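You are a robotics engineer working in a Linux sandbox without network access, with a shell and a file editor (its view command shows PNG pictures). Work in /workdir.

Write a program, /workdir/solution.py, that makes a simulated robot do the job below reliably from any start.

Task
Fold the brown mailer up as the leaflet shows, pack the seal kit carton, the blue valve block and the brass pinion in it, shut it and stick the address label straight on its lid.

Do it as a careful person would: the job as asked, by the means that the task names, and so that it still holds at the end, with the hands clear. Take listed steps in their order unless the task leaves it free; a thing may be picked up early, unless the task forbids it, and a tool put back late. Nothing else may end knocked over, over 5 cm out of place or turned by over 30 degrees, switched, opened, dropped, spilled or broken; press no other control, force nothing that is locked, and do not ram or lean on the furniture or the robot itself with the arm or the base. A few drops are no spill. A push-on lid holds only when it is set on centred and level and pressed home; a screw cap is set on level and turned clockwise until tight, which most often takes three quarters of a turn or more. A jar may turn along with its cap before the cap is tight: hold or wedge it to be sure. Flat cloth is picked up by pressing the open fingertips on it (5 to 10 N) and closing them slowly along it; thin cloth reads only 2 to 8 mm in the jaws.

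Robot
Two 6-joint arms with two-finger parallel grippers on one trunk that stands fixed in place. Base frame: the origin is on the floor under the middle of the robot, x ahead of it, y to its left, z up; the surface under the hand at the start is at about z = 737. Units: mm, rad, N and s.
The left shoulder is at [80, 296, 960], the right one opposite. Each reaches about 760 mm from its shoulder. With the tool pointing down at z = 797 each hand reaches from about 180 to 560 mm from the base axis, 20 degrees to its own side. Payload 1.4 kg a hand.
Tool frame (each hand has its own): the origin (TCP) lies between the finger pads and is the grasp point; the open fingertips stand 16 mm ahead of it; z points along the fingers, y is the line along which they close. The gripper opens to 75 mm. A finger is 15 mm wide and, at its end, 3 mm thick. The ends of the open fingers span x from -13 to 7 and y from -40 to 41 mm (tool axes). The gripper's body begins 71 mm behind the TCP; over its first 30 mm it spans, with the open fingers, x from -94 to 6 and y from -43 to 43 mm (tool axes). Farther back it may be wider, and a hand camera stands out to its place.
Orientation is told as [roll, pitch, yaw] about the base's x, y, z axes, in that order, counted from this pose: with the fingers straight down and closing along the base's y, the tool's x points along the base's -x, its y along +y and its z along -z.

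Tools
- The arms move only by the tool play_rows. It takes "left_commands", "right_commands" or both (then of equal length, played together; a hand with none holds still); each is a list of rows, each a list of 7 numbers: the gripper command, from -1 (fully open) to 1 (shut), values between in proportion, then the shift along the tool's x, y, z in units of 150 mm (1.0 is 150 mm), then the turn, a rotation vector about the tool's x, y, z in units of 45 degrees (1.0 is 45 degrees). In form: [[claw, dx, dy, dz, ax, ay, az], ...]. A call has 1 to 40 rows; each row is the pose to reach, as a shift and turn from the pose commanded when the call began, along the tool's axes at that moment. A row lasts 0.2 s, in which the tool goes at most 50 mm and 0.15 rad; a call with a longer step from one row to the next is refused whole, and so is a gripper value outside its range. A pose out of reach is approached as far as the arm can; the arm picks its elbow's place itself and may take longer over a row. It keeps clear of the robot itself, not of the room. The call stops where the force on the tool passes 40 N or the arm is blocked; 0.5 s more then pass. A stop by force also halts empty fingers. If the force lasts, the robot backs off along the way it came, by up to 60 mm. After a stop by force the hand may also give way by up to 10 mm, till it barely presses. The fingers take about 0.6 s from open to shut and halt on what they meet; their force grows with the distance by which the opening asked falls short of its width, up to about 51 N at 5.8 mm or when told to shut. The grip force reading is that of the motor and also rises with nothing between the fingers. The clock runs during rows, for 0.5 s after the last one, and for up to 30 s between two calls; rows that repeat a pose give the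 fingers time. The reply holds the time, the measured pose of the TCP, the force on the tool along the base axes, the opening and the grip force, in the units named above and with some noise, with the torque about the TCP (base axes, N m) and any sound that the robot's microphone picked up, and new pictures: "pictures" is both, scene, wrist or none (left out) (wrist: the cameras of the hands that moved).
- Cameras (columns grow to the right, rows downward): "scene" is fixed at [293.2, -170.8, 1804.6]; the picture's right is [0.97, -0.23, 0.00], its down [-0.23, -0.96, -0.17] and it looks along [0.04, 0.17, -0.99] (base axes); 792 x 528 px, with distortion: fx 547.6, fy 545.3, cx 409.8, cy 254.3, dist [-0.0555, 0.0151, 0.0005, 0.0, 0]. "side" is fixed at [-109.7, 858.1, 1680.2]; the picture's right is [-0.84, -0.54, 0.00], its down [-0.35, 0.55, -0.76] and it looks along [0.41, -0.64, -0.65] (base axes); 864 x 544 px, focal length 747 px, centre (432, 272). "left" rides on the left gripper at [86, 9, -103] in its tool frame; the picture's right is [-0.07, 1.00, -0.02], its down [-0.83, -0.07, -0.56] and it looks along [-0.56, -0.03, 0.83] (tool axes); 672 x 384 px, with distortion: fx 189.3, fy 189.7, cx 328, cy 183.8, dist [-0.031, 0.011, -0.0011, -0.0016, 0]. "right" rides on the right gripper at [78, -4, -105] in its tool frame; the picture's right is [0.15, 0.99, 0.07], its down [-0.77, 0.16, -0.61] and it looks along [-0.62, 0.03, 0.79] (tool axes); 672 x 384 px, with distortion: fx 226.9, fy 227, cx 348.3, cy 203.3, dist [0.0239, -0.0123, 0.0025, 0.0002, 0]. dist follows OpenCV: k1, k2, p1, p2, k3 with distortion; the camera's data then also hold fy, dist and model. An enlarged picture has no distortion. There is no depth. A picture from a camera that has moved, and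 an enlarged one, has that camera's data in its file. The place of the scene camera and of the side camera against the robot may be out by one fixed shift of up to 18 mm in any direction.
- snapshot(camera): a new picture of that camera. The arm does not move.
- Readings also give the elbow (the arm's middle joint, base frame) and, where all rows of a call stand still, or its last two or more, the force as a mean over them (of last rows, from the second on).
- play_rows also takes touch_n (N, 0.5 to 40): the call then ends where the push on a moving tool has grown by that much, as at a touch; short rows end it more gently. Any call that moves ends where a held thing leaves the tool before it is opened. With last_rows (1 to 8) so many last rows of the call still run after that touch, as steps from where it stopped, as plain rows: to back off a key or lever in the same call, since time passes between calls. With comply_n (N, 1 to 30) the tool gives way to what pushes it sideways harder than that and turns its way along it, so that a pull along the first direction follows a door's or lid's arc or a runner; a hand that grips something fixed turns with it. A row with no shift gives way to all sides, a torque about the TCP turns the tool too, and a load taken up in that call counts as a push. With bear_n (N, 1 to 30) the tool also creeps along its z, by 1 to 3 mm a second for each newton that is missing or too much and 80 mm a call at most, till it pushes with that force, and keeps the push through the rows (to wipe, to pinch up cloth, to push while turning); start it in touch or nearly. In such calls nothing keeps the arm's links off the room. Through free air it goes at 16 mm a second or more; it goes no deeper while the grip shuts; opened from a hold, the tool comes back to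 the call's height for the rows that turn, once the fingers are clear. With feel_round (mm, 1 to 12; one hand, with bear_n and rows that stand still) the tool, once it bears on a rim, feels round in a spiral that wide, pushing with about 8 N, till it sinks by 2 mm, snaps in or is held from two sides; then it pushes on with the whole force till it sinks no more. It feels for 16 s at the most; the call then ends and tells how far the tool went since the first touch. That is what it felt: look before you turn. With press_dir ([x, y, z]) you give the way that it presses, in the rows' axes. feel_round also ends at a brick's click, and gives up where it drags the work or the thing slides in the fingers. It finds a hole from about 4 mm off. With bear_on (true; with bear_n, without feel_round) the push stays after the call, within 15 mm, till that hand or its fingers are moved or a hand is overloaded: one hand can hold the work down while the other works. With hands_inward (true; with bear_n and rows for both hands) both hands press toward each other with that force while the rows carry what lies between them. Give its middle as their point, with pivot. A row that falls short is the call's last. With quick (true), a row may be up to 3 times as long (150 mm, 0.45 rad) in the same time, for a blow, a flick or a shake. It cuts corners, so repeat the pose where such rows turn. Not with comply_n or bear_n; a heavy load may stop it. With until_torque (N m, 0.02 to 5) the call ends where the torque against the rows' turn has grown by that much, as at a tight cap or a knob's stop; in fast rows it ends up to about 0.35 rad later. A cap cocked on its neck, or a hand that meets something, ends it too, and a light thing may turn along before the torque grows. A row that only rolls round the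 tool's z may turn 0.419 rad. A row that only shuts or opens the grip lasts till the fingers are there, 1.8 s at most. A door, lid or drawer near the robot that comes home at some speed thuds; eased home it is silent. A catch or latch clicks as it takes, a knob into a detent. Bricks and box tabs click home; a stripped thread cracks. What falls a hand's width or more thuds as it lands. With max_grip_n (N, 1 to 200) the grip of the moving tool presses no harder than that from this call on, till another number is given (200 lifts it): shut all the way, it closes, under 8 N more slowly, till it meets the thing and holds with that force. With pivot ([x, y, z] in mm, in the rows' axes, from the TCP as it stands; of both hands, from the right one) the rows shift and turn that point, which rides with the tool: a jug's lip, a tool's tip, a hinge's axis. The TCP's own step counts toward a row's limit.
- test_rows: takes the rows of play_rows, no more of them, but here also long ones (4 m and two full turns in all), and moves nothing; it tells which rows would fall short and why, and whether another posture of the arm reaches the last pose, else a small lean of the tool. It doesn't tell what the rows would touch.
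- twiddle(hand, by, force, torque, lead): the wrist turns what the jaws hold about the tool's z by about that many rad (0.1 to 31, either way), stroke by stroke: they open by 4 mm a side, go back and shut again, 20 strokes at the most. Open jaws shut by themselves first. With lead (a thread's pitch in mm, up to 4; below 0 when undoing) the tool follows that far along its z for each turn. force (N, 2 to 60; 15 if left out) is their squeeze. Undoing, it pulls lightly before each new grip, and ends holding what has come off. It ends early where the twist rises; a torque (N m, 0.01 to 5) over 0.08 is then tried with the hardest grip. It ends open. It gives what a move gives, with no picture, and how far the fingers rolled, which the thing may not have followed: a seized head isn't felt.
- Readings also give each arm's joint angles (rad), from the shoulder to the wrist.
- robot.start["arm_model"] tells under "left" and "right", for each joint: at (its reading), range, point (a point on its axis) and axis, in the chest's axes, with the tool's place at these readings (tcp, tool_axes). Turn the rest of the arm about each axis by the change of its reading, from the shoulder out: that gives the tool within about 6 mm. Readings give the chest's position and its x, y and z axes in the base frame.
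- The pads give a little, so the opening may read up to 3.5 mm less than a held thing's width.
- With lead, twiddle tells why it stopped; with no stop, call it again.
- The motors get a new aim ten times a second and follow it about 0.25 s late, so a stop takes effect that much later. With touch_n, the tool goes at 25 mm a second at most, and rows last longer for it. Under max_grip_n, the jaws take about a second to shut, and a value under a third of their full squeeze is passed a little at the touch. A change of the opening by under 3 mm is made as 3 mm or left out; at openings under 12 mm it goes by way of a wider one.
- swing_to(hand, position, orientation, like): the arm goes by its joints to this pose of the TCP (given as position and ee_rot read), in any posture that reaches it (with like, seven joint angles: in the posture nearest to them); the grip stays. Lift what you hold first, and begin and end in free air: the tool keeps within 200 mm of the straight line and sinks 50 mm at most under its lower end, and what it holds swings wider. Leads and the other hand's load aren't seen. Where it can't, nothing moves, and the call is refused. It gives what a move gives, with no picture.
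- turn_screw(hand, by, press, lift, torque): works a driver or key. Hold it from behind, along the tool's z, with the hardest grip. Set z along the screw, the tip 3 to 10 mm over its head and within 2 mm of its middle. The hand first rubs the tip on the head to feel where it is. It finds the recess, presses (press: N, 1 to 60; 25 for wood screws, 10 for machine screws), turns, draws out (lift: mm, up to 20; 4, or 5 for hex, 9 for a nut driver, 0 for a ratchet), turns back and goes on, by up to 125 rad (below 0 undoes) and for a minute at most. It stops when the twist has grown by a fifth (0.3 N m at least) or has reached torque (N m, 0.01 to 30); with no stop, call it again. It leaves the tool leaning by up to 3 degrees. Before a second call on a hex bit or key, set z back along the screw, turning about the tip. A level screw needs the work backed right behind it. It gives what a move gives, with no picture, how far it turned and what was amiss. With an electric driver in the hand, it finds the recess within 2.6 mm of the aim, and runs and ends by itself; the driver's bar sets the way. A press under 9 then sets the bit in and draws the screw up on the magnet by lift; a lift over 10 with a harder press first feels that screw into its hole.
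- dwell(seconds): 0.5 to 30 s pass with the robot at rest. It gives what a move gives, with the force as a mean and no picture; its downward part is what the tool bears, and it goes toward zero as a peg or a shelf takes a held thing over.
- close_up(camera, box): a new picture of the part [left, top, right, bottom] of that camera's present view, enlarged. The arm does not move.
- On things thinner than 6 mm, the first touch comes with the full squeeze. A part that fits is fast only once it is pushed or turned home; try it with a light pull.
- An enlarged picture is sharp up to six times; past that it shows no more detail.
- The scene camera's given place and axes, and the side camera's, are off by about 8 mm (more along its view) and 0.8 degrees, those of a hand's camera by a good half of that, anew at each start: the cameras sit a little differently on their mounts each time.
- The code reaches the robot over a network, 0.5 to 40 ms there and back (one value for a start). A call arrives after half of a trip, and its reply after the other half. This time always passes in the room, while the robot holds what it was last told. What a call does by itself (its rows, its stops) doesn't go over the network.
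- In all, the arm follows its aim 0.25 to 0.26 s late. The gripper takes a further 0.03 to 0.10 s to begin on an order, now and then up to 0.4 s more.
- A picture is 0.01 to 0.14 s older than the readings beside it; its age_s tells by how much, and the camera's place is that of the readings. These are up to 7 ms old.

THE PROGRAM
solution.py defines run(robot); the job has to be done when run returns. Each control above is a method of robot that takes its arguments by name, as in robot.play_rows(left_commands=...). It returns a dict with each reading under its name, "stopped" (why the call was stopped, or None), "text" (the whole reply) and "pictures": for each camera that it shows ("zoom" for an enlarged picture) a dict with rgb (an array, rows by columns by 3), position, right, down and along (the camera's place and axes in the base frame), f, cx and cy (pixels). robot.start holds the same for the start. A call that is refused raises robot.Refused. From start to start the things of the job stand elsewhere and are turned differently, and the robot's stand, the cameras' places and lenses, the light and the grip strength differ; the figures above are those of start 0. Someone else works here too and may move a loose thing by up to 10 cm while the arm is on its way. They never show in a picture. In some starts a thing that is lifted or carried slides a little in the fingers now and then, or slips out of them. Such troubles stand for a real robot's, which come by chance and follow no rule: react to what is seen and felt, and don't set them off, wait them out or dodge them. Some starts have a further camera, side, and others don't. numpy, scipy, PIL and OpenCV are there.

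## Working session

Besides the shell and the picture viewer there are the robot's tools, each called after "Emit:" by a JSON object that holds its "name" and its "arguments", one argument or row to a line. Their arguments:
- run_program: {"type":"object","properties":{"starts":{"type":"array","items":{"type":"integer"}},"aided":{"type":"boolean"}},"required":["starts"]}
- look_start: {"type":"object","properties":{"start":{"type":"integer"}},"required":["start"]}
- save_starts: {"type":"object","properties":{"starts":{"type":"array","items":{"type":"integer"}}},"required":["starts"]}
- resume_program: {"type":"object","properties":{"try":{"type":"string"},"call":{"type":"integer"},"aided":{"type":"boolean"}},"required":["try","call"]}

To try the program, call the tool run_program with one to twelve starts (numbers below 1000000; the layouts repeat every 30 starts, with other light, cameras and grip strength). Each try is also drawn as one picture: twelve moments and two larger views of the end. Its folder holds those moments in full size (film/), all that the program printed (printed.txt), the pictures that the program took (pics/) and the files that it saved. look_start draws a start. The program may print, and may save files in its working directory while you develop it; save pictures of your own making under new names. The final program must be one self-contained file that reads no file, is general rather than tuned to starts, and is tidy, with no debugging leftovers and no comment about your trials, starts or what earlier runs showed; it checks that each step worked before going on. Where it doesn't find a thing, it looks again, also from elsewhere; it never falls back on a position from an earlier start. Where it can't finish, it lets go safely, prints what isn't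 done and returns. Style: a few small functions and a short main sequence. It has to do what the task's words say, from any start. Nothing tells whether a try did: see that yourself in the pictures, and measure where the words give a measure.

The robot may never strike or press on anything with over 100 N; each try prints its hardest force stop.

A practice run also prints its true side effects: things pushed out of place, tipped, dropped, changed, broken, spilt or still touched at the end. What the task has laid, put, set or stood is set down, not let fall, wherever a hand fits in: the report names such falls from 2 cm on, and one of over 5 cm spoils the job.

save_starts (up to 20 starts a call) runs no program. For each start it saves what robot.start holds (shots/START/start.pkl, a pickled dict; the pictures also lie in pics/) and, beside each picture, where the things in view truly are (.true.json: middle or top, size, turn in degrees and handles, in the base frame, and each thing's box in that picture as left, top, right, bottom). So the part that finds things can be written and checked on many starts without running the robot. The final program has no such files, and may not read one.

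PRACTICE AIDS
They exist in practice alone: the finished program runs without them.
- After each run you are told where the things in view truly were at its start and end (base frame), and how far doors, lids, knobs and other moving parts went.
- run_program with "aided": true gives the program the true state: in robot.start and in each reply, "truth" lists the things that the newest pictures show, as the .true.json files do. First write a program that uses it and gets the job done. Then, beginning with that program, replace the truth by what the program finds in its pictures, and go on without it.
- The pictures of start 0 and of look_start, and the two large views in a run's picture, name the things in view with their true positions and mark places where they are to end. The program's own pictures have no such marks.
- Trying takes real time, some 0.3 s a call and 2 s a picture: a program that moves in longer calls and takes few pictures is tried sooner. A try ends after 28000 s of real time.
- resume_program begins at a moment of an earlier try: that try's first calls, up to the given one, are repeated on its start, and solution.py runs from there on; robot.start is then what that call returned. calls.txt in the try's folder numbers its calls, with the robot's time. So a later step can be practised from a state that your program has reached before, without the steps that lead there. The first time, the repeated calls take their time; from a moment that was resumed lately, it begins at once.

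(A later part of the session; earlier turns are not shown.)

```bash
cd /workdir && cat src/vision.py src/bench.py src/find.py src/dev.py
```

```text
# ---------------------------------------------------------------- seeing

ARM_SPREAD = vec(1, 1, 1, 3, 3, 3, 10, 5, 3, 0.8, 0.8, 4, 4, 4, 0.3, 0.3, 0.3)
SCENE_SPREAD = vec(10, 10, 12, 0.6, 0.6, 0.6)


class View:
    """A picture. Its camera's place is put right by `error`, which may get better known later."""

    def __init__(self, picture, error, hand=None):
        self.data, self.error, self.hand, self.reading = picture, error, hand, hand and hand.reading
        self.rgb = cv2.GaussianBlur(picture["rgb"].astype("f"), (0, 0), 0.8)
        self.light = self.rgb.mean(2)
        self.brown = (self.rgb[..., 0] - self.rgb[..., 2]) / (self.light + 20)

    def camera(self):
        eye, axes = self.data["position"], np.column_stack([self.data[k] for k in ("right", "down", "along")])
        if not self.hand:
            return eye + self.error[:3], spin(self.error[3:]) @ axes
        (p0, R0), (p, R) = self.reading, self.hand.true(*self.reading)
        return p + R @ ((eye - p0) @ R0 + self.error[11:14]), R @ spin(self.error[14:]) @ R0.T @ axes

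    def pixels(self, points):
        (eye, axes), lens = self.camera(), self.data
        d = (points - eye) @ axes
        x, y = np.moveaxis(d[..., :2] / np.maximum(d[..., 2:], 1), -1, 0).clip(-9, 9)
        r, (k1, k2, p1, p2, k3) = np.minimum(x * x + y * y, 6), lens.get("dist", np.zeros(5))
        bulge = 1 + r * (k1 + r * (k2 + r * k3))
        return np.stack([lens["cx"] + lens["f"] * (x * bulge + 2 * p1 * x * y + p2 * (r + 2 * x * x)),
                         lens["cy"] + lens.get("fy", lens["f"]) * (y * bulge + p1 * (r + 2 * y * y) + 2 * p2 * x * y)], -1)


def sample(image, pixels):
    return cv2.remap(image, pixels.astype("f"), None, cv2.INTER_LINEAR, borderValue=(np.nan,) * 3)


def match_edges(view, thing, reach):
    """Pairs the thing's silhouette with the edges that the picture shows within `reach` pixels of it.
    Returns a function of the thing's corners that tells by how many pixels each pair misses."""
    faces = thing.faces()
    weights, skin, along, out = silhouette(faces, view.camera()[0], 2)
    points = weights @ np.vstack([c for c, _ in faces]) + skin
    here, ahead, outside = view.pixels(np.array([points, points + along, points + out]))
    normal = unit((ahead - here)[:, ::-1] * (1, -1) + 1e-9)
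    normal *= np.sign((normal * (outside - here)).sum(1))[:, None]
    offsets = np.arange(-reach - 3, reach + 3.1, 0.5)
    lines = here[:, None] + offsets[:, None] * normal[:, None]
    tone, light = sample(view.brown, lines), sample(view.light, lines)
    card = tone[:, :-12] > np.nanpercentile(np.append(tone[:, 0], 0.4), 65) - 0.15
    step = np.nan_to_num((tone[:, 4:-8] - tone[:, 8:-4]) * card * (light[:, 12:] > 0.45 * light[:, :-12]))
    found = step.max(1) > 0.07
    goal = (here * normal).sum(1) + offsets[6:-6][step.argmax(1)]
    return lambda corners: ((view.pixels(weights @ corners + skin) * normal).sum(1) - goal)[found]


def match_fingertips(views):
    """The same for a hand's open fingertips: they are what stays dark in all of its pictures."""
    view, light = views[0], np.max([v.light for v in views], axis=0)

    def tips(back=0):
        p, R = view.hand.true(*view.reading)
        return view.pixels(p + np.array([(6, 39, -back), (6, -39, -back)]) @ R.T)

    seen = []
    for tip, root in zip(tips(), tips(20)):
        near = tip + np.moveaxis(np.mgrid[-22:22:0.25, -22:22:0.25], 0, -1)
        patch = sample(light, near)
        dark = near[patch < np.percentile(patch, (3, 50)).mean()]
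        ahead = dark @ unit(tip - root)
        seen.append(dark[ahead > ahead.max() - 2].mean(0))
    return lambda corners: np.tile((tips() - seen).ravel(), 100)


def align(views, thing, unknowns, reach=24, also=()):
    """Tunes the unknowns, given as (array, spread), until the thing's silhouette fits the pictures.
    Returns how many points of it lie on an edge in the end."""
    spread = np.concatenate([np.broadcast_to(s, len(a)) for a, s in unknowns])
    start = np.concatenate([a for a, _ in unknowns])

    def misses(change):
        values = iter(start + change * spread)
        for array, _ in unknowns:
            array[:] = [next(values) for _ in array]
        corners = np.vstack([c for c, _ in thing.faces()])
        return np.concatenate([match(corners) for match in matches])

    change, nudges = np.zeros(len(start)), np.eye(len(start))
    for width in np.geomspace(reach, 3, 7).round():
        matches = [match_edges(view, thing, width) for view in views] + list(also)
        miss = misses(change)
        slope = np.column_stack([misses(change + 0.01 * nudge) - miss for nudge in nudges]) / 0.01
        step = 0 * change
        for _ in range(6):
            weighted = slope.T / (1 + ((miss + slope @ step) * 4 / width) ** 2) / (10 * width)
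            step = -np.linalg.solve(weighted @ slope + nudges, weighted @ miss + change)
        change += step
        miss = misses(change)
    return (abs(miss) < 1.5).sum()


class Bench(Arms):
    """The arms together with the cameras and with what is known of the mailer."""

    def __init__(self, robot):
        super().__init__(robot)
        self.box, self.scene_error = None, np.zeros(6)

    def view(self, hand):
        reply = self.robot.snapshot(camera=hand.side)
        return View(reply["pictures"][hand.side], hand.error, hand)

    def overview(self, middle=None, radius=None):
        """The scene camera's picture: all of it, or enlarged around a place."""
        if middle is None:
            return View(self.robot.snapshot(camera="scene")["pictures"]["scene"], self.scene_error)
        whole = View(self.robot.start["pictures"]["scene"], self.scene_error)
        ring = whole.pixels(middle + radius * np.array([toward(X, Y, a) for a in range(0, 360, 20)]))
        part = np.clip([ring.min(0), ring.max(0)], 0, whole.light.shape[::-1]).astype(int)
        return View(self.robot.close_up(camera="scene", box=part.ravel().tolist())["pictures"]["zoom"], self.scene_error)

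    def placed(self, hand, p, R, gap=None, force=0 * X, *rest):
        """Takes a waypoint from the mailer's axes, with y counted toward the hand's own side, to the robot's."""
        mirror = vec(1, hand.sign, 1)
        axes = self.box.R * mirror
        return (None if p is None else self.box(p * mirror), None if R is None else axes @ R * mirror, gap, axes @ force, *rest)

    def work(self, hand, *waypoints, **options):
        """Plays such waypoints. If the other hand holds the mailer down, it braces against this one's push."""
        steps, other = {hand: hand.steps(self.placed(hand, *w) for w in waypoints)}, self.other(hand)
        if other.push[2] < -5:
            steps[other] = [(other.p, other.R, other.gap, other.push * Z - 0.65 * force * LEVEL) for *_, force in steps[hand]]
        self.play(steps, **options)

    def other(self, hand):
        return self.right if hand is self.left else self.left

    def reach(self, hand, p, R):
        self.swing(hand, *self.placed(hand, p, R)[:2])

    def where(self, hand):
        return self.box.local(hand.at) * (1, hand.sign, 1)


# ---------------------------------------------------------------- setting up

def calibrate(bench):
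    """Learns where the hands and the cameras truly are, from pictures of the flat blank."""
    looks = [((0, 60, 120), (0, 0, -1), (-1, 1, 0)), ((40, 190, 50), (0, -0.1, -1), -X), ((0, 120, 60), (0, -1.2, -1), -X),
             ((60, 60, 50), (0.6, -0.3, -1), -X), ((20, 40, 50), (0.6, -0.4, -1), Y), ((-90, 70, 50), (0, 0, -1), Y),
             ((-60, 200, 100), (0, 0, -1), (-1, 1, 0))]
    views = {hand: [] for hand in bench.hands}
    for hand in bench.hands:
        bench.go(hand, to(gap=75))
        for p, pointing, camera_side in looks:
            bench.reach(hand, p, attitude(pointing, camera_side))
            views[hand].append(bench.view(hand))
        park(bench, hand)
    unknowns = [(bench.box.pose, (30, 30, 10, 5)), (bench.scene_error, SCENE_SPREAD)] + [(hand.error, ARM_SPREAD) for hand in views]
    everything = sum(views.values(), [bench.overview(bench.box(90, 0, 0), 330)])
    n = align(everything, bench.box, unknowns, 40, [match_fingertips(v) for v in views.values()])
    log('cal', n, bench.box.pose)  #DEV


def park(bench, hand):
    bench.swing(hand, vec(250, 420 * hand.sign, 940), DOWN)


import time, json, pickle, base64
np.set_printoptions(precision=1, suppress=True, linewidth=200)
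RETRUE = True; TRUTH = {}; LAST = {}; CAMS = {}; NPIC = [0]; CALLS = [0]; REPLY = [None]; SOUNDS = []
def log(*a):
    with open('log.txt', 'a') as f: print(*a, file=f)
def short(n): return ''.join(w[0] for w in n.replace('brown mailer ', '').split()).upper()
class Spy:
    def __init__(s, robot):
        s.robot, s.start, s.Refused = robot, robot.start, robot.Refused; s.see(robot.start)
    def see(s, r):
        TRUTH.update({t['name']: t for t in r.get('truth', [])})
        if 't' in r: REPLY[0] = r
        SOUNDS.extend(l for l in r.get('text', '').split('\n') if 'sound' in l.lower() or 'click' in l or 'thud' in l)
        return r
    def __getattr__(s, n):
        def call(**k):
            r = getattr(s.robot, n)(**k); CALLS[0] += 1
            return s.see(r)
        return call
def true_box():
    m = TRUTH['brown mailer']
    return Mailer(m['centre'][0], m['centre'][1], m['centre'][2] - 1.5, m['yaw'] + 90)
def state(A, tag=''):
    m = TRUTH.get('brown mailer', {})
    loc = A.box.local if A.box else (lambda p: p)
    f = lambda v: ','.join(f'{x:.0f}' for x in v)
    items = {h.side[0]: f"({f(loc(h.at))} e {f(loc(h.p)-loc(h.at))} w{h.width:.0f} F{','.join(f'{x:.1f}' for x in (h.force@A.box.R if A.box else h.force))} N{np.linalg.norm(REPLY[0][h.side+'_ft_force']):.0f})" for h in A.hands}
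    for h in A.hands:
        if np.abs(h.at - LAST.get(h.side, 0)).max() < 1.5 and np.abs(h.p - LAST.get(h.side + 'p', 0)).max() < .1: del items[h.side[0]]
        else: LAST[h.side] = h.at; LAST[h.side + 'p'] = h.p
    if m:
        now = np.r_[m['centre'], m['yaw'] + 90, m['tilt']]
        if np.abs(now - LAST.get('m', 0)).max() > 1.5: items['box'] = f(now); LAST['m'] = now
    items.update({short(n): round(t['now']) for n, t in sorted(TRUTH.items()) if 'now' in t and abs(t['now'] - LAST.get(short(n), 0)) > 1.5})
    log(f"[{tag}] {REPLY[0].get('t'):.0f}", ' '.join(f'{k}={v}' for k, v in items.items()), *SOUNDS); SOUNDS.clear()
    LAST.update(items)
def proj(c, P):
    d = np.atleast_2d(P) - c['position']; z = d @ c['along']
    return np.c_[c['cx'] + c['f'] * (d @ c['right']) / z, c['cy'] + c['f'] * (d @ c['down']) / z]
def shot(A, tag='', p=(0, 0, 60), size=260, cam='side'):
    p = A.box(p)
    if cam not in A.robot.start['pictures']: cam = 'scene'
    c = A.robot.start['pictures'][cam]; u = proj(c, p)[0]; r = size * c['f'] / ((p - c['position']) @ c['along']); H, W = c['rgb'].shape[:2]
    box = [int(max(0, u[0] - r)), int(max(0, u[1] - r * .63)), int(min(W, u[0] + r)), int(min(H, u[1] + r * .63))]
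    rgb = A.robot.snapshot(camera=cam)['pictures'][cam]['rgb'] if cam in ('left', 'right') else A.robot.close_up(camera=cam, box=box)['pictures']['zoom']['rgb']
    save(rgb, tag)
def save(rgb, tag=''):
    im = np.ascontiguousarray(rgb[:, :, ::-1]); NPIC[0] += 1
    cv2.putText(im, tag, (5, 50), 0, 0.9, (0, 0, 255), 2)
    cv2.imwrite(f's{NPIC[0]:02d}.jpg', im)
def overlay(view, thing, tag=''):
    im = view.data['rgb'].copy()
    for c, _ in thing.faces():
        P = np.vstack([np.linspace(a, b, 12) for a, b in zip(c, np.roll(c, -1, 0))])
        cv2.polylines(im, [(view.pixels(P) * 16).astype(np.int32)], True, (255, 0, 0), 1, cv2.LINE_AA, 4)
    save(im, tag)
def checkpoint(A, name):
    cams = {k: dict(c, rgb=c['rgb'].shape) for k, c in A.robot.start['pictures'].items()}
    pickle.dump(dict(call=CALLS[0], hands=[h.__dict__ for h in A.hands], box=A.box and A.box.__dict__, se=A.scene_error, cams=cams, truth=TRUTH), open(f'ck_{name}.pkl', 'wb'))
    log(f'== {name} call {CALLS[0]}')
def run(robot):
    import traceback
    robot = Spy(robot); A = Bench(robot); names = [n for n, _ in STAGES]; first = 0
    if RESUME:
        d = pickle.loads(base64.b64decode(RESUME[1])); first = names.index(RESUME[0]); CALLS[0] = d['call']
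        for h, s in zip(A.hands, d['hands']): h.__dict__.update(s)
        if d['box']: A.box = Mailer(); A.box.__dict__.update(d['box'])
        A.scene_error = d['se']; TRUTH.update(d['truth'])
        robot.start = dict(robot.start, pictures={k: dict(c, rgb=np.zeros(c['rgb'], np.uint8)) for k, c in d['cams'].items()})
    try:
        for name, step in STAGES[first:]:
            checkpoint(A, name)
            if name == STOP: break
            if TRUTH and name not in ('drag', 'cal') and RETRUE: retrue(A)
            step(A); state(A, name + ' done')
    except Exception as e:
        log('EXC', repr(e)[:300], [f'{f.name}:{f.lineno}' for f in traceback.extract_tb(e.__traceback__)][1:]); state(A, 'exc')
        log(*[l for l in REPLY[0]['text'].split('\n') if 'reach' in l]); shot(A, 'exc')
def wrench(A, h, about):
    q = joints(h.sign, *h.reading); P, W = chain(h.sign, q)
    w = np.linalg.solve(np.c_[np.cross(W, h.reading[0] - P), W], (joints(h.sign, *h.aim) - q) * STIFFNESS)
    return w[:3] @ A.box.R, (w[3:] + np.cross(h.at - A.box(about), w[:3])) @ A.box.R
def retrue(A):
    T = true_box()
    if 'off' not in A.box.__dict__: A.box.off = A.box.pose - T.pose
    A.box.pose = T.pose + A.box.off
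def tipshot(A, h, tag='', r=70):
    c = A.robot.snapshot(camera=h.side)['pictures'][h.side]; u = proj(c, h.reading[0])[0]
    save(A.robot.close_up(camera=h.side, box=[int(u[0] - r), int(u[1] - r * .6), int(u[0] + r), int(u[1] + r * .6)])['pictures']['zoom']['rgb'], tag)
```

```bash
cd /workdir && cat src/fold.py src/shut.py src/label.py
```

```text
# ---------------------------------------------------------------- folding

def finger(R, gap, side):
    """From the middle between the fingertips to the one on this side."""
    return R[:, 1] * np.sign(R[:, 1] @ side) * gap / 2


def hold_down(bench, hand, x, y, R=attitude((0, -0.6, -1), Y), gap=60):
    p = vec(x, y, 3)
    if hand.push.any():
        bench.work(hand, to(bench.where(hand)), to(bench.where(hand) + 20 * Z))
    else:
        bench.reach(hand, p + 130 * Z, R)
    bench.work(hand, to(p + 20 * Z, R, gap), to(p - 2 * Z, speed=60), to(p, force=-18 * Z))
    state(bench, 'hold')  #DEV


def let_go(bench, hand, gap=None):
    p, back = bench.where(hand), -hand.R[:, 2] @ bench.box.R * (1, hand.sign, 1)
    bench.work(hand, to(p), to(gap=gap, wait=0.4), to(p + 50 * back + 50 * Z), to((-40, 230, 170)))


def lift_edge(bench, hand, crease, out, length, R, angle, push=7):
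    """Presses one finger's pad against the cut edge of a flap that lies flat and carries it up round its crease."""
    pivot = crease - finger(R, 50, out)
    beside = pivot + (length + 8) * out
    bench.reach(hand, beside + 110 * Z, R)
    bench.work(hand, to(beside + 25 * Z, R, 50), to(beside - 3 * Z, speed=60), to(force=-4 * Z))
    bench.work(hand, to(pivot + length * out - 3 * Z, force=-7 * out - 2.5 * Z, speed=30))
    state(bench, 'edge')  #DEV
    length = min(length, (bench.where(hand) - pivot) @ out)
    bench.work(hand, *(to(pivot + length * toward(out, Z, a), force=-push * toward(out, Z, a - 20), speed=80)
                       for a in np.arange(angle, 5, -12)[::-1]))
    state(bench, 'lift')  #DEV


def ear_grip(end, wall, ear, slant, along=44, out=38):
    """The pose for pinching an ear at the front (-1) or back (1) end, with its wall and itself folded that far."""
    up, inward = toward(end * X, Z, wall), toward(Z, -end * X, wall)
    way = toward(Y, inward, ear)
    return vec(66.5 * end, 105, 1.5) + along * up + out * way, attitude(-toward(way, up, slant), -end * up)


def raise_front(bench):
    hand = bench.left
    hold_down(bench, bench.right, -25, 70)
    lift_edge(bench, hand, vec(-95, 105, 0), Y, 61.6, attitude((0.05, -0.2, -1), -X), 42)
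    bench.work(hand, to(bench.where(hand)), to((-100, 165, 50)))
    state(bench, 'rel')  #DEV
    R = ear_grip(-1, 0, 38, 4)[1]
    bench.work(hand, to((-110, 185, 38), R, 24), to((-110, 152, 15), speed=60), to(*ear_grip(-1, 0, 36, 4), speed=40), to(gap=0, wait=0.6))
    state(bench, 'pinch')  #DEV
    bench.work(hand, *(to(*ear_grip(-1, a, 43, 4)) for a in (10, 20, 30)), to(wait=1))
    state(bench, 'up'); shot(bench, 'up')  #DEV
    bench.work(hand, to(*ear_grip(-1, 16, 38, 4)), to(gap=24, wait=0.4), to(*ear_grip(-1, 16, 38, 4, out=85)))
    R = attitude((0, -0.3, -1), -X)
    bench.work(hand, to((-110, 155, 60), R, 0), to((-112, 156, 3), speed=80), to(force=-4 * Z, wait=2))
    state(bench, 'flat')  #DEV
    bench.work(hand, to((-110, 156, 90)))


def bend_front(bench):
    hand, crease, R = bench.left, vec(-66.5, 55, 0), attitude((0.1, -0.25, -1), Y)
    hold_down(bench, bench.right, 25, -20, attitude((0, -0.8, -1), -X), 0)
    lift_edge(bench, hand, crease, -X, 69, R, 60)
    R, pivot = attitude((0.12, -0.6, -1), Y), crease - finger(R, 20, -X) + 8 * Y
    for a, f in (80, 4), (95, 6), (110, 6.5), (125, 6), (140, 5), (152, 4):
        bench.work(hand, to(pivot + 53 * toward(-X, Z, a) + 3 * Z, R, 20, force=f * toward(Z, X, a), speed=70))
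        state(bench, a)  #DEV
    bench.work(hand, to(wait=3))
    state(bench, 'over'); shot(bench, 'over')  #DEV
    bench.work(hand, *(to(pivot + 58 * toward(-X, Z, a)) for a in (130, 105, 80)), to(pivot + (-10, 0, 130)))
    let_go(bench, bench.right)
    bench.box.fold["front"][:] = 81


def fold_front_ear(bench, hand):
    """One finger swings the ear in and squeezes it toward the wall, which the other finger backs."""
    R, hinge, other = attitude((0.1, -0.45, -1), Y), (-66.5, 105, 1.5) + 45 * toward(-X, Z, 83), bench.other(hand)
    bench.reach(other, hinge + (0, -10, 80), R)
    bench.work(other, to(gap=40), to(hinge - 45 * Y, speed=80), to(gap=0, wait=0.6), to(force=-15 * Z))
    state(bench, 'hold')  #DEV

    def straddle(angle, behind):
        inner = 38 * toward(Y, X, angle) - 3 * toward(X, -Y, angle)
        return to(hinge + (inner[0] - behind) / 2 * X + inner[1] * Y, R, max(inner[0] + behind, 0), speed=60)

    bench.reach(hand, hinge + (-14, 40, 80), R)
    bench.work(hand, to(gap=0), to(hinge + (-14, 40, 0)))
    for a, b in (20, 14), (50, 14), (75, 14), (95, 14), (120, 10), (145, 4), (160, 2):
        bench.work(hand, straddle(a, b))
        state(bench, a)  #DEV
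    bench.work(hand, to(wait=2), straddle(130, 8), straddle(100, 12), straddle(75, 12), to(hinge + (12, 15, 80)))
    let_go(bench, other, 30)


def fold_back_ear(bench, hand):
    crease, R = vec(90, 105, 0), attitude((0.08, -0.2, -1), -X)
    hold_down(bench, bench.other(hand), 30, 55)
    lift_edge(bench, hand, crease, Y, 61.6, R, 60)
    for a in (85, 110, 130, 148, 160):
        bench.work(hand, to(crease - finger(R, 16, Y) + 46 * toward(Y, Z, a) + 3 * Z, gap=16, force=1.5 * toward(Z, -Y, a), speed=70))
        state(bench, a)  #DEV
    bench.work(hand, to(wait=2), *(to(crease - finger(R, 16, Y) + 48 * toward(Y, Z, a)) for a in (135, 110, 80)), to(crease + 130 * Z))
    let_go(bench, bench.other(hand))


def raise_back(bench):
    """The hands swing the back wall up by its ears, one after the other; the right one keeps hold."""
    for hand, first, last, slant in (bench.left, 0, 36, -5), (bench.right, 36, 87, 42):
        p, R = ear_grip(1, first, 88, slant, 38, 38)
        bench.reach(hand, p + 80 * Z, attitude((0.2, 0, -1), -X))
        bench.work(hand, to(p + 45 * Z, R, 36), to(p, speed=80), to(gap=0, wait=0.6), to(force=-6 * Z))
        state(bench, 'pinch')  #DEV
        if first:
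            let_go(bench, bench.left, 30)
        bench.work(hand, *(to(*ear_grip(1, wall, 88, slant, 38, 38), force=-6 * Z) for wall in np.linspace(first, last, 5)))
        state(bench, last)  #DEV
    bench.box.fold["back"][:] = 86


def leaning(ahead, inward):
    """Tool axes with the camera toward the robot and the fingers pointing down, ahead and inward by these degrees."""
    return spin(-inward * X) @ spin(-ahead * Y) @ DOWN


def tip_box(bench, hand, degrees):
    """The hand that holds one side rocks the box on that side's lower edge, which raises the other side."""
    edge, turn = bench.box(0, 110 * hand.sign, 0), spin(-hand.sign * degrees * bench.box.R[:, 0])
    bench.go(hand, to(edge + turn @ (hand.p - edge), turn @ hand.R, force=hand.push * Z))
    state(bench, 'tip')  #DEV


def roll_side(bench, hand):
    """The outer finger brings the flap up and over the ears; then it backs the wall while the inner one rolls it in."""
    def astride(inner, outer):
        (y, z), (wide, rise) = np.add(inner, outer) / 2, np.subtract(outer, inner)
        return to((25, y, z), leaning(36, np.degrees(np.arctan2(-rise, wide))), np.hypot(wide, rise), -2.5 * Z, 60)

    foot, ridge, R = vec(0, 108.3, 0), vec(10, 104, 74), leaning(32, 17)
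    tip_box(bench, bench.other(hand), 6)
    lift_edge(bench, hand, foot, Y, 150, leaning(3, 18), 32, 5)
    tip_box(bench, bench.other(hand), -6)
    bench.work(hand, *(to(foot + r * toward(Y, Z, a) - finger(R, 50, Y), R) for r, a in ((138, 52), (132, 70), (128, 86))),
               *(to(ridge + 46 * toward(Y, Z, a) - finger(R, gap, Y), R, gap, 2.5 * toward(Z, -Y, a), 60)
                 for a, gap in ((110, 50), (135, 50), (160, 50), (175, 50), (175, 0))))
    state(bench, 'level')  #DEV
    tips = [((75, 103), (76, 103)), ((78, 105), (152, 96)), ((75, 102), (138, 62)), ((58, 94), (106, 62)),
            ((52, 74), (106, 58)), ((56, 52), (108, 48)), ((68, 36), (110, 36)), ((83, 22), (111, 22))]
    bench.work(hand, *(astride(*pair) for pair in tips))
    state(bench, 'in')  #DEV


def press_tabs(bench, hand):
    """Squeezes the rolled wall shut and leans the palm on its ridge till both tabs click."""
    p = vec(28, 105, 20)
    bench.heard, hand.contact = "", vec(8, 0, -82)
    for force in 22, 28, 33, 33:
        bench.work(hand, to(p + 12 * Z, leaning(39, 0), 0, wait=0.6), max_grip_n=200)
        state(bench, 'sq')  #DEV
        bench.work(hand, to(gap=14), to(p, gap=0, wait=0.6), to(p, force=-force * Z, speed=30, wait=0.6), max_grip_n=5)
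        state(bench, force)  #DEV
        if bench.heard.count("click") > 1:
            break
    bench.work(hand, to(p), max_grip_n=200)
    hand.contact = 0 * X


def shift(bench, hand, x, y, heading):
    """Slides the mailer to another place by the wall that this hand has hold of, and holds it down there."""
    p, R = bench.box.local(hand.at), bench.box.R.T @ hand.axes
    bench.box.pose[[0, 1, 3]] = x, y, heading
    bench.go(hand, to(bench.box(p), bench.box.R @ R, speed=60))
    bench.settle(hand)
    bench.go(hand, to(bench.box(p), force=-10 * Z))


# ---------------------------------------------------------------- shutting

HINGE = vec(67.5, 0, 74.5)
SIDEWAYS, AWAY = attitude((0, -1, -0.75), Z), attitude((0.3, -1, -0.75), Z - X)


def on_lid(angle, p, R=SIDEWAYS, gap=None, force=0 * X, speed=70, wait=0):
    """A waypoint that is given from the hinge of the upright lid, and tips with the lid by `angle`."""
    turn = spin(-angle * Y)
    return to(HINGE + turn @ p, turn @ R, gap, force, speed, wait)


def hold_tuck(bench, hand):
    p = vec(0, 65, 140)
    bench.reach(hand, *on_lid(0, p + (0, 90, 60), AWAY)[:2])
    bench.work(hand, to(gap=50), on_lid(0, p + (0, 30, 20), AWAY), on_lid(0, p, spin(-8 * Y) @ SIDEWAYS), on_lid(10, p, gap=0, wait=0.6),
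               to(force=-10 * Z))
    state(bench, 'hold')  #DEV


def fold_wing(bench, hand):
    """Swings a wing right round onto the lid, and keeps the two pinched together."""
    def straddle(angle, radius, behind, force):
        ahead, y, _ = radius * toward(Y, X, angle) - 3 * toward(X, -Y, angle)
        return on_lid(10, vec((behind - ahead) / 2, 97 + y, 88), SIDEWAYS, max(ahead + behind, 0), force * toward(-X, -Y, angle))

    bench.reach(hand, *on_lid(10, vec(20, 220, 130), AWAY)[:2])
    bench.work(hand, to(gap=0), on_lid(10, vec(20, 147, 88)))
    for step in (20, 48, 14, 2.5), (50, 48, 14, 3), (75, 48, 14, 3), (95, 46, 14, 3), (120, 44, 10, 2), (145, 42, 4, 1), (165, 38, 2, 0):
        bench.work(hand, straddle(*step))
        state(bench, step[0])  #DEV
    bench.work(hand, on_lid(10, vec(-2, 61, 88), gap=0, wait=0.6), to(force=-10 * Z))
    state(bench, 'pinch'); shot(bench, 'wing', (30, 0, 130))  #DEV
    leave_lid(bench, bench.other(hand))


def leave_lid(bench, hand):
    p = bench.where(hand)
    bench.work(hand, to(p), to(gap=18, wait=0.4), to(p + (0, 55, 10), speed=50), to((30, 230, 200), AWAY))
    state(bench, 'left')  #DEV


def tuck_in(bench):
    """The right hand bends the tuck flap round while the left one holds the lid; together they bring it in behind the front wall."""
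    holder, hand = bench.left, bench.right

    def pushing(lid, tuck, force):
        along, normal = toward(Z, -X, lid + tuck), toward(-X, -Z, lid + tuck)
        R = attitude((np.interp(lid + tuck, (90, 170), (0.1, 0.6)), -0.6, -1), Y)
        return to(HINGE + 129 * toward(Z, -X, lid) + 52 * along - 3 * normal - 24 * Y, R, 0, force * normal, 70)

    def both(lid, tuck, force):
        push = pushing(lid, tuck, force)
        hold = on_lid(lid - 4, vec(-2, 61, 88), force=-push[3] * X - np.interp(lid, (20, 50), (8, 2)) * Z)
        bench.move({hand: [bench.placed(hand, *push)], holder: [bench.placed(holder, *hold)]})
        state(bench, (lid, tuck))  #DEV

    p, R = pushing(24, -20, 0)[:2]
    bench.work(holder, on_lid(28, vec(-2, 61, 88), force=-6 * Z))
    bench.reach(hand, p + (0, 120, 20), R)
    bench.work(hand, pushing(24, -20, 0))
    for tuck, force in (0, 2), (12, 5), (25, 6), (40, 6), (55, 6), (70, 6), (85, 6), (100, 6), (112, 6):
        both(32, tuck, force)
    shot(bench, 'tuck', (0, 0, 140))  #DEV
    for lid in 44, 54, 60, 66:
        both(lid, 112, 5)
    shot(bench, 'in', (0, 0, 110))  #DEV
    both(66, 85, 0)


def press_shut(bench):
    """The right hand takes the lid over from the left one and presses it home."""
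    def top(lid):
        return HINGE + 108 * toward(Z, -X, lid) + 2 * Z

    hand = bench.right
    bench.work(hand, to(top(62) + (-55, 0, 20)), to(top(62) + (-20, 0, 40), attitude((0.2, -0.5, -1), Y)), to(top(62) + 15 * Z), to(top(70), force=-5 * Z, speed=50))
    state(bench, 'top')  #DEV
    bench.go(bench.left, to(gap=12,wait=.4), to(R=spin(6 * bench.box.R[:, 1]) @ bench.left.R))
    for step in (-6, 61, 14), (-8, 80, 20), (-10, 100, 24), (-10, 140, 26):
        bench.work(bench.left, on_lid(66, vec(*step[:2], 88), spin((10+step[1]/10)*Y) @ SIDEWAYS, gap=step[2], speed=40))
        state(bench, step)  #DEV
    bench.work(bench.left, to((30, 230, 200), AWAY))
    shot(bench, 'left', (0, 0, 80))  #DEV
    for lid, force in (70, 3), (78, 4), (86, 5), (90, 8), (90, 15), (90, 22):
        bench.work(hand, to(top(lid), force=-force * Z, speed=40))
        state(bench, (lid, force))  #DEV
    shot(bench, 'pressed', (0, 0, 80))  #DEV
    bench.work(hand, to(bench.where(hand)), to(bench.where(hand) + 20 * Z), to((0, 200, 170), wait=2))
    shot(bench, 'shut', (0, 0, 80))  #DEV


# ---------------------------------------------------------------- the label

def peel_label(bench, middle, way):
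    """The near finger bends the overhanging end of the label up against the far one; then the hand peels it off."""
    hand, bar = bench.right, middle - 14 * way
    grips = [(pitch, attitude(toward(way, -Z, pitch), side * np.cross(Z, way))) for pitch in range(45, 80, 5) for side in (1, -1)]
    pitch, R = max(grips, key=lambda grip: min(leeway(hand.sign, bar - 30 * way, grip[1]), 8))
    gap = 20 / np.cos(np.radians(pitch))
    log(pitch, R[:, 0])  #DEV

    def lifting(angle, reach, gap):
        return to(bar + reach * toward(-way, Z, angle) + 14 * R[:, 2] + finger(R, gap, way), R, gap, speed=15)

    start = lifting(0, 48, gap)[0]
    bench.swing(hand, start + 80 * Z - 15 * way, R)
    bench.go(hand, to(gap=gap), to(start - 15 * way, speed=80), to(start, speed=20))
    short = bench.settle(hand)
    state(bench, 'start'); pic(bench, 'start')  #DEV
    for step in (0, 32, gap), (18, 31, gap), (36, 31, gap), (40, 34, 0):
        p, *rest = lifting(*step)
        bench.go(hand, (p + short, *rest))
        state(bench, step); pic(bench, str(step))  #DEV
    bench.go(hand, to(wait=0.6))
    p = hand.p
    for k in 0.3, 0.6, 1, 1.4:
        bench.go(hand, to(p + k * 80 * (way + toward(-way, Z, pitch)), speed=30))
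        state(bench, k); pic(bench, str(k))  #DEV


def stick_label(bench):
    hand, presser, far = bench.right, bench.left, vec(51, 0, 75)
    R = attitude(toward(X, -Z, 30), Y * np.sign(hand.R[1, 0]) * hand.sign)
    bench.reach(hand, far + (-60, 0, 90), R)
    bench.work(hand, to(far + 81 * toward(-X, Z, 47) + 8 * Z, speed=50))
    short = bench.settle(hand) @ bench.box.R * (1, hand.sign, 1)
    state(bench, 'over'); pic(bench, 'over')  #DEV
    for a, r in (47, 81), (30, 81), (15, 80), (4, 79):
        bench.work(hand, to(far + short + r * toward(-X, Z, a), speed=30))
        state(bench, a); pic(bench, str(a))  #DEV
    R = attitude((0, -0.6, -1), Y)
    bench.reach(presser, vec(25, 60, 170), R)
    bench.work(presser, to((25, 0, 95), gap=0), to((25, 0, 75), force=-6 * Z, speed=40))
    state(bench, 'press'); pic(bench, 'press')  #DEV
    bench.go(hand, to(hand.p + finger(hand.R, 16, Z), gap=16, wait=0.6))
    state(bench, 'open'); pic(bench, 'open')  #DEV
    for _ in range(3):
        bench.go(hand, to(hand.p - 15 * bench.box.R[:, 0], speed=20))
        state(bench, 'out'); pic(bench, 'out')  #DEV
    bench.go(hand, to(hand.p + 40 * Z))
    park(bench, hand)


def rub_label(bench):
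    presser = bench.left
    for x in 40, 24, 8, -8, -24, -40:
        bench.work(presser, to(bench.where(presser) + 6 * Z), to((x + 3, 0, 84)), to((x + 3, 0, 74), force=-6 * Z, speed=40, wait=0.2))
        state(bench, x); pic(bench, str(x), 0)  #DEV
    bench.work(presser, to((0, 100, 170)))
```

```bash
cd /workdir && for f in exp/a.py exp/b.py exp/c.py exp/d.py dry.py feas.py lay.py geo.py mont.py scan; do echo "#### $f"; cat $f; done; ls runs | tail -20; ls pics
```

```text
#### exp/a.py

def drag(A):
    G=Mailer(WORK[0],WORK[1],0,WORK[2]); A.box=B=true_box(); G.pose[2]=B.pose[2]
    for h in A.hands: A.swing(h,B(0,140*h.sign,120),attitude(-Z,vec(-1,h.sign,0)))
    A.move({h:[to(B(0,140*h.sign,20),gap=0),to(B(0,140*h.sign,0),speed=60),to(force=-4*Z)] for h in A.hands})
    goal={h:G(B.local(h.at)) for h in A.hands}
    for k in range(3):
        A.move({h:[to(h.p+(goal[h]-h.at)*[1,1,0],force=-4*Z,speed=60)] for h in A.hands})
    A.move({h:[to(h.at),to(h.at+100*Z)] for h in A.hands}); park(A,A.right); A.box=true_box()
WORK=(360,0,-8)
STAGES=[('drag',drag),('cal',calibrate),('front',raise_front),('back',raise_back),('lean',lean_lid),('end',lambda A:0)]
#### exp/b.py

WORK=(366,0,-8)
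def fix(A):
    if A.right.push.any(): let_go(A,A.right)
    fold_front_ear(A,A.left)
def sh(A):
    let_go(A,A.right,30); shift(A,A.left,385,65,-8)
def tabR(A):
    press_tabs(A,A.right); let_go(A,A.right,30); let_go(A,A.left,30); shot(A,'done')
STAGES=[('front',raise_front),('bend',bend_front),('earsL',fix),('earsR',lambda A:fold_front_ear(A,A.right)),('bearR',lambda A:fold_back_ear(A,A.right)),('bearL',lambda A:fold_back_ear(A,A.left)),('back',raise_back),('rollL',lambda A:roll_side(A,A.left)),('tabL',lambda A:press_tabs(A,A.left)),('shift',sh),('rollR',lambda A:roll_side(A,A.right)),('tabR',tabR),('end',lambda A:0)]
#### exp/c.py

WORK=(400,0,0)
def sh(A):
    for n in A.box.fold:
        if n not in('floor','lid','tuck') and 'wing' not in n: A.box.fold[n][:]=90
    h=A.right; A.reach(h,vec(0,105,130),leaning(38,0)); A.work(h,to(gap=40),to((28,105,25),speed=80),to(gap=0,wait=.6))
    shift(A,h,400,0,0); let_go(A,h,30)
    if 'DRY' in globals(): A.box.fold['back'][:]=0
def wr(A):
    hold_tuck(A,A.left); fold_wing(A,A.right)
STAGES=[('sh',sh),('wingR',wr),('wingL',lambda A:fold_wing(A,A.left)),('tuck',tuck_in),('press',press_shut),('end',lambda A:0)]
#### exp/d.py

WORK=(402,-5,13)
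def pic(A,tag,on=1):
    t=TRUTH['address label']; log('   label',t['centre'],t['yaw']+90,t['tilt'],t['foot_top_z'],t['size'])
    if on and A.left.push.any(): tipshot(A,A.right,tag,90)
    elif on: shot(A,tag,A.box.local(A.right.at)+(25,0,0),110)
def peel(A):
    t=TRUTH['address label']; c=vec(*t['centre'])+A.box.__dict__.get('off',np.zeros(4))[:3]
    A.swing(A.left,vec(100,560,940),attitude(-Z,-Y))
    peel_label(A,c,toward(X,Y,t['yaw']+90))
def look(A):
    A.swing(A.left,vec(100,560,940),attitude(-Z,-Y)); A.robot.dwell(seconds=3); shot(A,'end',(0,0,74),100); shot(A,'end',(0,0,74),150,'scene'); pic(A,'',0)
STAGES=[('peel',peel),('stick',stick_label),('rub',rub_label),('look',look),('end',lambda A:0)]
#### dry.py
"""Kinematic dry run of solution.py against a saved start (no physics): dry.py START [x y heading]"""
import sys,pickle,json,glob,os,runpy,traceback,numpy as np
exec(open('/workdir/geo.py').read())
SG={'left':1,'right':-1}
class Mock:
    class Refused(Exception): pass
    def __init__(s,n,box=None):
        s.start=pickle.load(open(f'/workdir/shots/{n}/start.pkl','rb'))
        s.start['truth']=json.load(open(f'/workdir/shots/{n}/pics/000_scene.true.json'))['things']
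        if box: s.start['truth'][0]['centre'][:2]=box[:2]; s.start['truth'][0]['yaw']=box[2]-90
        s.pose={h:(np.array(s.start[h+'_position']),Rotation.from_euler('xyz',s.start[h+'_ee_rot']).as_matrix()@DOWN) for h in SG}
        s.t=0; s.n=0; s.said={}; s.gap={h:75 for h in SG}; s.z=s.start['truth'][0]['centre'][2]
    def say(s,h,kind,v):
        key=(h,kind,' '.join(f'{f.name}:{f.lineno}' for f in traceback.extract_stack() if 'solution' in f.filename and f.name not in('go','move','work','call','run','swing','reach','play','<lambda>','<listcomp>','<dictcomp>')))
        s.said[key]=min(v,s.said.get(key,99))
    def check(s,h):
        tip=lambda h:(SG[h],s.pose[h][0]+s.pose[h][1]@TIP,s.pose[h][1])
        l=leeway(*tip(h))
        if l<2:
            q=joints(*tip(h)); s.say(h,'far' if q[2]<26 else f'J{np.minimum(q-JOINT_RANGE[:,0],JOINT_RANGE[:,1]-q).argmin()+1}',l)
        a=arm(*tip(h),s.gap[h]); o='left' if h=='right' else 'right'
        if bodydist(a)<25: s.say(h,'BODY',bodydist(a))
        if np.linalg.norm(s.pose[h][0]-s.pose[o][0])<380:
            d=armdist(a,arm(*tip(o),s.gap[o]))
            if d<20: s.say('','ARMS',d)
    def reply(s):
        r=dict(s.start); r['t']=round(s.t,1); s.n+=1
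        for h in SG:
            r[h+'_position']=s.pose[h][0].tolist(); r[h+'_ee_rot']=Rotation.from_matrix(s.pose[h][1]@DOWN).as_euler('xyz').tolist(); r[h+'_grip_width']=s.gap[h]
        r['pictures']=dict(r['pictures'],zoom=r['pictures']['side']); return r
    def swing_to(s,hand,position,orientation,**k):
        s.pose[hand]=(np.array(position),Rotation.from_euler('xyz',orientation).as_matrix()@DOWN); s.check(hand); s.t+=1.2; return s.reply()
    def play_rows(s,**k):
        p0=dict(s.pose); hs=[h for h in SG if h+'_commands' in k]
        for i in range(len(k[hs[0]+'_commands'])):
            for h in hs:
                r=np.array(k[h+'_commands'][i]); p,R=p0[h]; new=(p+R@r[1:4]*150,R@spin(r[4:]*45))
                if np.linalg.norm(new[0]-s.pose[h][0])>50: s.say(h,'step',0)
                if Rotation.from_matrix(new[1].T@s.pose[h][1]).magnitude()>.15: s.say(h,'turnstep',0)
                s.pose[h]=new; s.gap[h]=(1-r[0])*37.5
            for h in hs: s.check(h)
            s.t+=.2
        s.t+=.5; return s.reply()
    def __getattr__(s,n): return lambda **k: s.reply()
import tempfile; os.chdir(tempfile.mkdtemp())
G={}; exec(compile(open('/workdir/solution.py').read().replace(os.environ.get('OLD','@@'),os.environ.get('NEW','')),'solution.py','exec'),G)
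box=[float(x) for x in sys.argv[2:5]] or list(G.get('WORK',[]))
m=Mock(int(sys.argv[1]),box)
G.update(RESUME=None,RETRUE=False,retrue=lambda A:0,align=lambda *a,**k:9999,match_fingertips=lambda v:0,DRY=True,WORK=box)
if G['STAGES'][0][0]!='drag': G['STAGES'].insert(0,('drag',lambda A:setattr(A,'box',G['true_box']())))
if os.path.exists('/workdir/drypatch.py'): exec(open('/workdir/drypatch.py').read(),G)
_row=G['Hand'].row
def row(h,p,R,gap,force):
    low=arm(h.sign,p,R,gap,45)[:,2].min()-m.z
    if low<19: m.say(h.side,'LOW',low)
    a=arm(h.sign,p,R,gap,45); h.dry=p,R
    for n,(c,nn) in zip(G['PANELS'],BENCH[0].box.faces() if BENCH[0].box else []):
        if c[:,2].max()>m.z+12:
            near=a[((a>c.min(0)-12)&(a<c.max(0)+12)).all(1)]
            if len(near) and facedist(near,c,nn)<8: m.say(h.side,n,facedist(near,c,nn))
    return _row(h,p,R,gap,force)
BENCH=[]; _init=G['Bench'].__init__
def init(s,r): _init(s,r); BENCH.append(s)
G['Bench'].__init__=init
G['Hand'].at=property(lambda h:h.p)
G['Hand'].row=row
G['run'](m)
out={}
for k,v in m.said.items(): out.setdefault(k[:2],[]).append(f"{k[2].replace(' ','>')}={round(v)}")
for k,v in out.items(): print('!!',*k,*v[:8])
print('dry: t',round(m.t),'calls',m.n); os.system('grep EXC log.txt')
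#### feas.py
"""feas.py [x]: per stage, least joint leeway over box poses (y across, heading down). Uses solution.py's STAGES at WORK."""
import sys,re
XS=[float(a) for a in sys.argv[1:]] or [366]; sys.argv=['dry','0']
src=open('/workdir/dry.py').read()
exec(src[:src.index("_row=G['Hand'].row")])
Mock.check=lambda s,h:0
REC={}; cur=[None]; BENCH=[]; _init=G['Bench'].__init__
def init(s,r): _init(s,r); BENCH.append(s)
G['Bench'].__init__=init; G['Hand'].at=property(lambda h:h.p); G['Hand'].axes=property(lambda h:h.R)
G['checkpoint']=lambda A,n:cur.__setitem__(0,n)
_aim=G['Hand'].aim_for
def aim(h,p,R,force):
    b=BENCH[0].box
    if np.linalg.norm(p-m.start[h.side+'_position'])>25:
        fr=[f'{f.name}:{f.lineno}' for f in traceback.extract_stack() if 'solution' in f.filename and f.name not in('go','move','work','call','run','swing','reach','play','<lambda>','<listcomp>','<dictcomp>','steps','row','<genexpr>')]
        k=(h.sign,*(b.local(p)/25).round(),*((b.R.T@R)*6).round().ravel(),*(force/4).round())
        REC.setdefault(cur[0],{}).setdefault(k,(h.sign,b.local(p),b.R.T@R,force@b.R,h.contact.copy(),h.side[0]+':'+fr[-1]))
    return _aim(h,p,R,force)
G['Hand'].aim_for=aim; G['run'](m)
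def worst(a):
    st,x,y,hd=a; B=spin(hd*Z); best=(99,'')
    for s,p,R,f,c,tag in REC[st].values():
        p=vec(x,y,738)+B@p; R=B@R; q=joints(s,p,R); far=q[2]-24
        if f.any():
            P,A=chain(s,q); q=q+np.cross(A,p+R@c-P)@(B@f)/STIFFNESS
        v=np.r_[np.minimum(q-JOINT_RANGE[:,0],JOINT_RANGE[:,1]-q),min(far,q[2]-20)]
        best=min(best,(v.min(),tag+'/'+'123456F'[v.argmin()]))
    return best
from multiprocessing import Pool
from collections import Counter
ys=range(-50,201,50); hs=range(20,-51,-10)
only=os.environ.get('ST','').split() or list(REC)
with Pool() as P:
  for x in XS:
    res={st:P.map(worst,[(st,x,y,h) for h in hs for y in ys]) for st in only}
    print('x',x,'y',list(ys)); print('    '+''.join(st.ljust(20) for st in only))
    for i,h in enumerate(hs): print(f'{h:3d} '+' |'.join(''.join((f'{min(v,99):3.0f}' if v>0 else ' '+t[0]+t[-1]) for v,t in res[st][i*len(ys):(i+1)*len(ys)]) for st in only))
    if os.environ.get('WHO'):
        for st in only: print(st,*[f'{t}x{n}' for t,n in Counter(t for v,t in res[st] if -12<v<3).most_common(6)])
#### lay.py
import json,glob
exec(open('src/kin.py').read()); exec(open('src/model.py').read())
def truth(n):
    T={}
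    for f in glob.glob(f'shots/{n}/pics/*.true.json'):
        for t in json.load(open(f))['things']: T[t['name']]=t
    return T
if __name__=='__main__':
  ims=[]
  for n in range(30):
    T=truth(n); im=np.full((230,340,3),255,np.uint8); k=.24
    px=lambda P:np.int32(np.c_[180-P[:,1]*k,235-P[:,0]*k])
    m=T['brown mailer']
    for c,_ in Mailer(m['centre'][0],m['centre'][1],0,m['yaw']+90).faces(): cv2.fillPoly(im,[px(c)],(120,170,210))
    for c,_ in Mailer(368,0,0,-3).faces(): cv2.polylines(im,[px(c)],True,(0,0,255),1)
    for name,col in ('seal kit carton',(0,160,0)),('blue valve block',(255,0,0)),('brass pinion',(0,200,220)),('label feeder',(40,40,40)),('address label',(200,200,200)):
        if name in T:
            t=T[name]; s=np.array(t['size'])/2
            cv2.fillPoly(im,[px(np.array(t['centre'])+(np.array([(1,1,0),(1,-1,0),(-1,-1,0),(-1,1,0)])*s)@spin(t['yaw']*Z).T)],col)
    for sg in 1,-1: cv2.circle(im,tuple(int(v) for v in px(np.array([[60,300*sg]]))[0]),int(490*k),(200,200,200),1)
    cv2.putText(im,str(n),(3,15),0,.6,(0,0,0),2); cv2.rectangle(im,(0,0),(339,229),0,1); ims.append(im)
  cv2.imwrite('pics/m.png',np.vstack([np.hstack(ims[i:i+5]) for i in range(0,30,5)]))
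#### geo.py
exec(open('/workdir/src/kin.py').read())
from scipy.spatial import cKDTree
def boxpts(lo,hi,s=6):
    g=[np.linspace(a,b,max(2,int((b-a)/s)+2)) for a,b in zip(lo,hi)]
    P=np.stack(np.meshgrid(*g,indexing='ij'),-1).reshape(-1,3)
    return P[(np.isclose(P,lo)|np.isclose(P,hi)).any(1)]
def cyl(a,b,r,s=8):
    w=unit(b-a); u=unit(np.cross(w,[.3,.5,.8])); v=np.cross(w,u); n=int(2*np.pi*r/s)
    ring=np.array([np.cos(t)*u+np.sin(t)*v for t in np.arange(n)*2*np.pi/n])
    return np.vstack([a+(b-a)*t+r*ring for t in np.linspace(0,1,int(np.linalg.norm(b-a)/s)+2)]+[e+r*k*ring[::2] for e in (a,b) for k in (.3,.65)])
def fingers(gap,d0=0):
    P=[]
    for d in np.r_[0:30:3,30:83:4]:
        if d<d0: continue
        x0=np.interp(d,[0,50,60,68,82],[-7,-54,-70,-96,-96]); t=np.interp(d,[0,28,72,82],[2,7,26,26])
        for x in np.linspace(x0,6,int((6-x0)/5)+2):
            for y in ((0,t/2,t) if x in(x0,6) else (0,t)): P+=[[x,s*(gap/2+y),16-d] for s in(1,-1)]
    return np.array(P)
BODY=np.vstack([boxpts([-96,-44,-91],[6,44,-66]),boxpts([-96,-16,-112],[-74,16,-90]),cyl(vec(-44,0,-90),vec(-44,0,-196),30),
   cyl(vec(-14,0,-127),vec(80,0,-122),6,6),vec(94,0,-120)+boxpts([-12]*3,[12]*3)@spin(38*Y).T])
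_f={}
def hand(p,R,gap,d0=0):
    g=round(gap),d0
    if g not in _f: _f[g]=np.vstack([fingers(*g),BODY])-TIP
    return p+_f[g]@R.T
def arm(s,p,R,gap=0,d0=0):
    q=joints(s,p,R)
    P,A=chain(s,q); j5=P[4]; j4=P[3]; f=unit(P[3]-P[2]); up=np.cross(f,A[1])
    return np.vstack([hand(p,R,gap,d0),cyl(j5+A[4]*25,j5+A[4]*94,34),cyl(j5+A[4]*58,j4+A[4]*40,26),cyl(j4-A[1]*36,j4+A[1]*36,32),cyl(j4,P[2]+up*55+f*40,33,12),cyl(P[2]-A[1]*48,P[2]+A[1]*48,38,12),cyl(P[1],P[2],36,14)])
def armdist(a,b): return cKDTree(a).query(b,distance_upper_bound=60)[0].min()
def boxdist(a,lo,hi): return np.linalg.norm(np.maximum(0,np.maximum(np.array(lo)-a,a-np.array(hi))),axis=1).min()
def bodydist(a): return boxdist(a,[-100,-390,760],[143,390,853])
def facedist(a,corners,normal):
    e=np.roll(corners,-1,0)-corners; inw=unit(np.cross(normal,e)); inw*=np.sign(((corners.mean(0)-corners)*inw).sum(1))[:,None]
    out=np.maximum(0,-(a@inw.T-(corners*inw).sum(1)).min(1))
    return np.hypot(out,(a-corners[0])@normal).min()
#### mont.py
#!/usr/bin/env python3
import sys,cv2,numpy as np
def mont(files,out,cols,w=660,h=440):
    ims=[]
    for f in files:
        im=cv2.imread(f) if isinstance(f,str) else f
        s=min(w/im.shape[1],h/im.shape[0]); im=cv2.resize(im,None,fx=s,fy=s,interpolation=cv2.INTER_AREA if s<1 else cv2.INTER_CUBIC)
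        c=np.zeros((h,w,3),np.uint8); c[:im.shape[0],:im.shape[1]]=im[:h,:w]
        if isinstance(f,str): cv2.putText(c,'/'.join(f.split('/')[-3::2]),(3,14),0,0.45,(0,255,255),1)
        ims.append(c)
    while len(ims)%cols: ims.append(np.zeros((h,w,3),np.uint8))
    cv2.imwrite(out,np.vstack([np.hstack(ims[i:i+cols]) for i in range(0,len(ims),cols)]))
if __name__=='__main__':
    cols=int(sys.argv[1]); w=int(sys.argv[2]); mont(sys.argv[3:],'pics/m.png',cols,w,int(w*0.65))
#### scan
#!/bin/bash
# scan 'old text' cand1 cand2 ... : dry runs with substitutions
old=$1; shift; for c in "$@"; do (echo "## $c: $(OLD="$old" NEW="$c" python3 /workdir/dry.py 0 $POSE | grep -v '^dry' | tr '\n' ' ')") & done; wait
043_start0
044_start0
045_start0
046_start0
047_start0
048_start0
049_start0
050_start0
051_start0
052_start0
053_start0
054_start0
055_start0
056_start0
057_start0
058_start0
059_start0
060_start0
061_start0
062_start0
a.png
m.png
m0.png
m1.png
m2.png
rect.png
```

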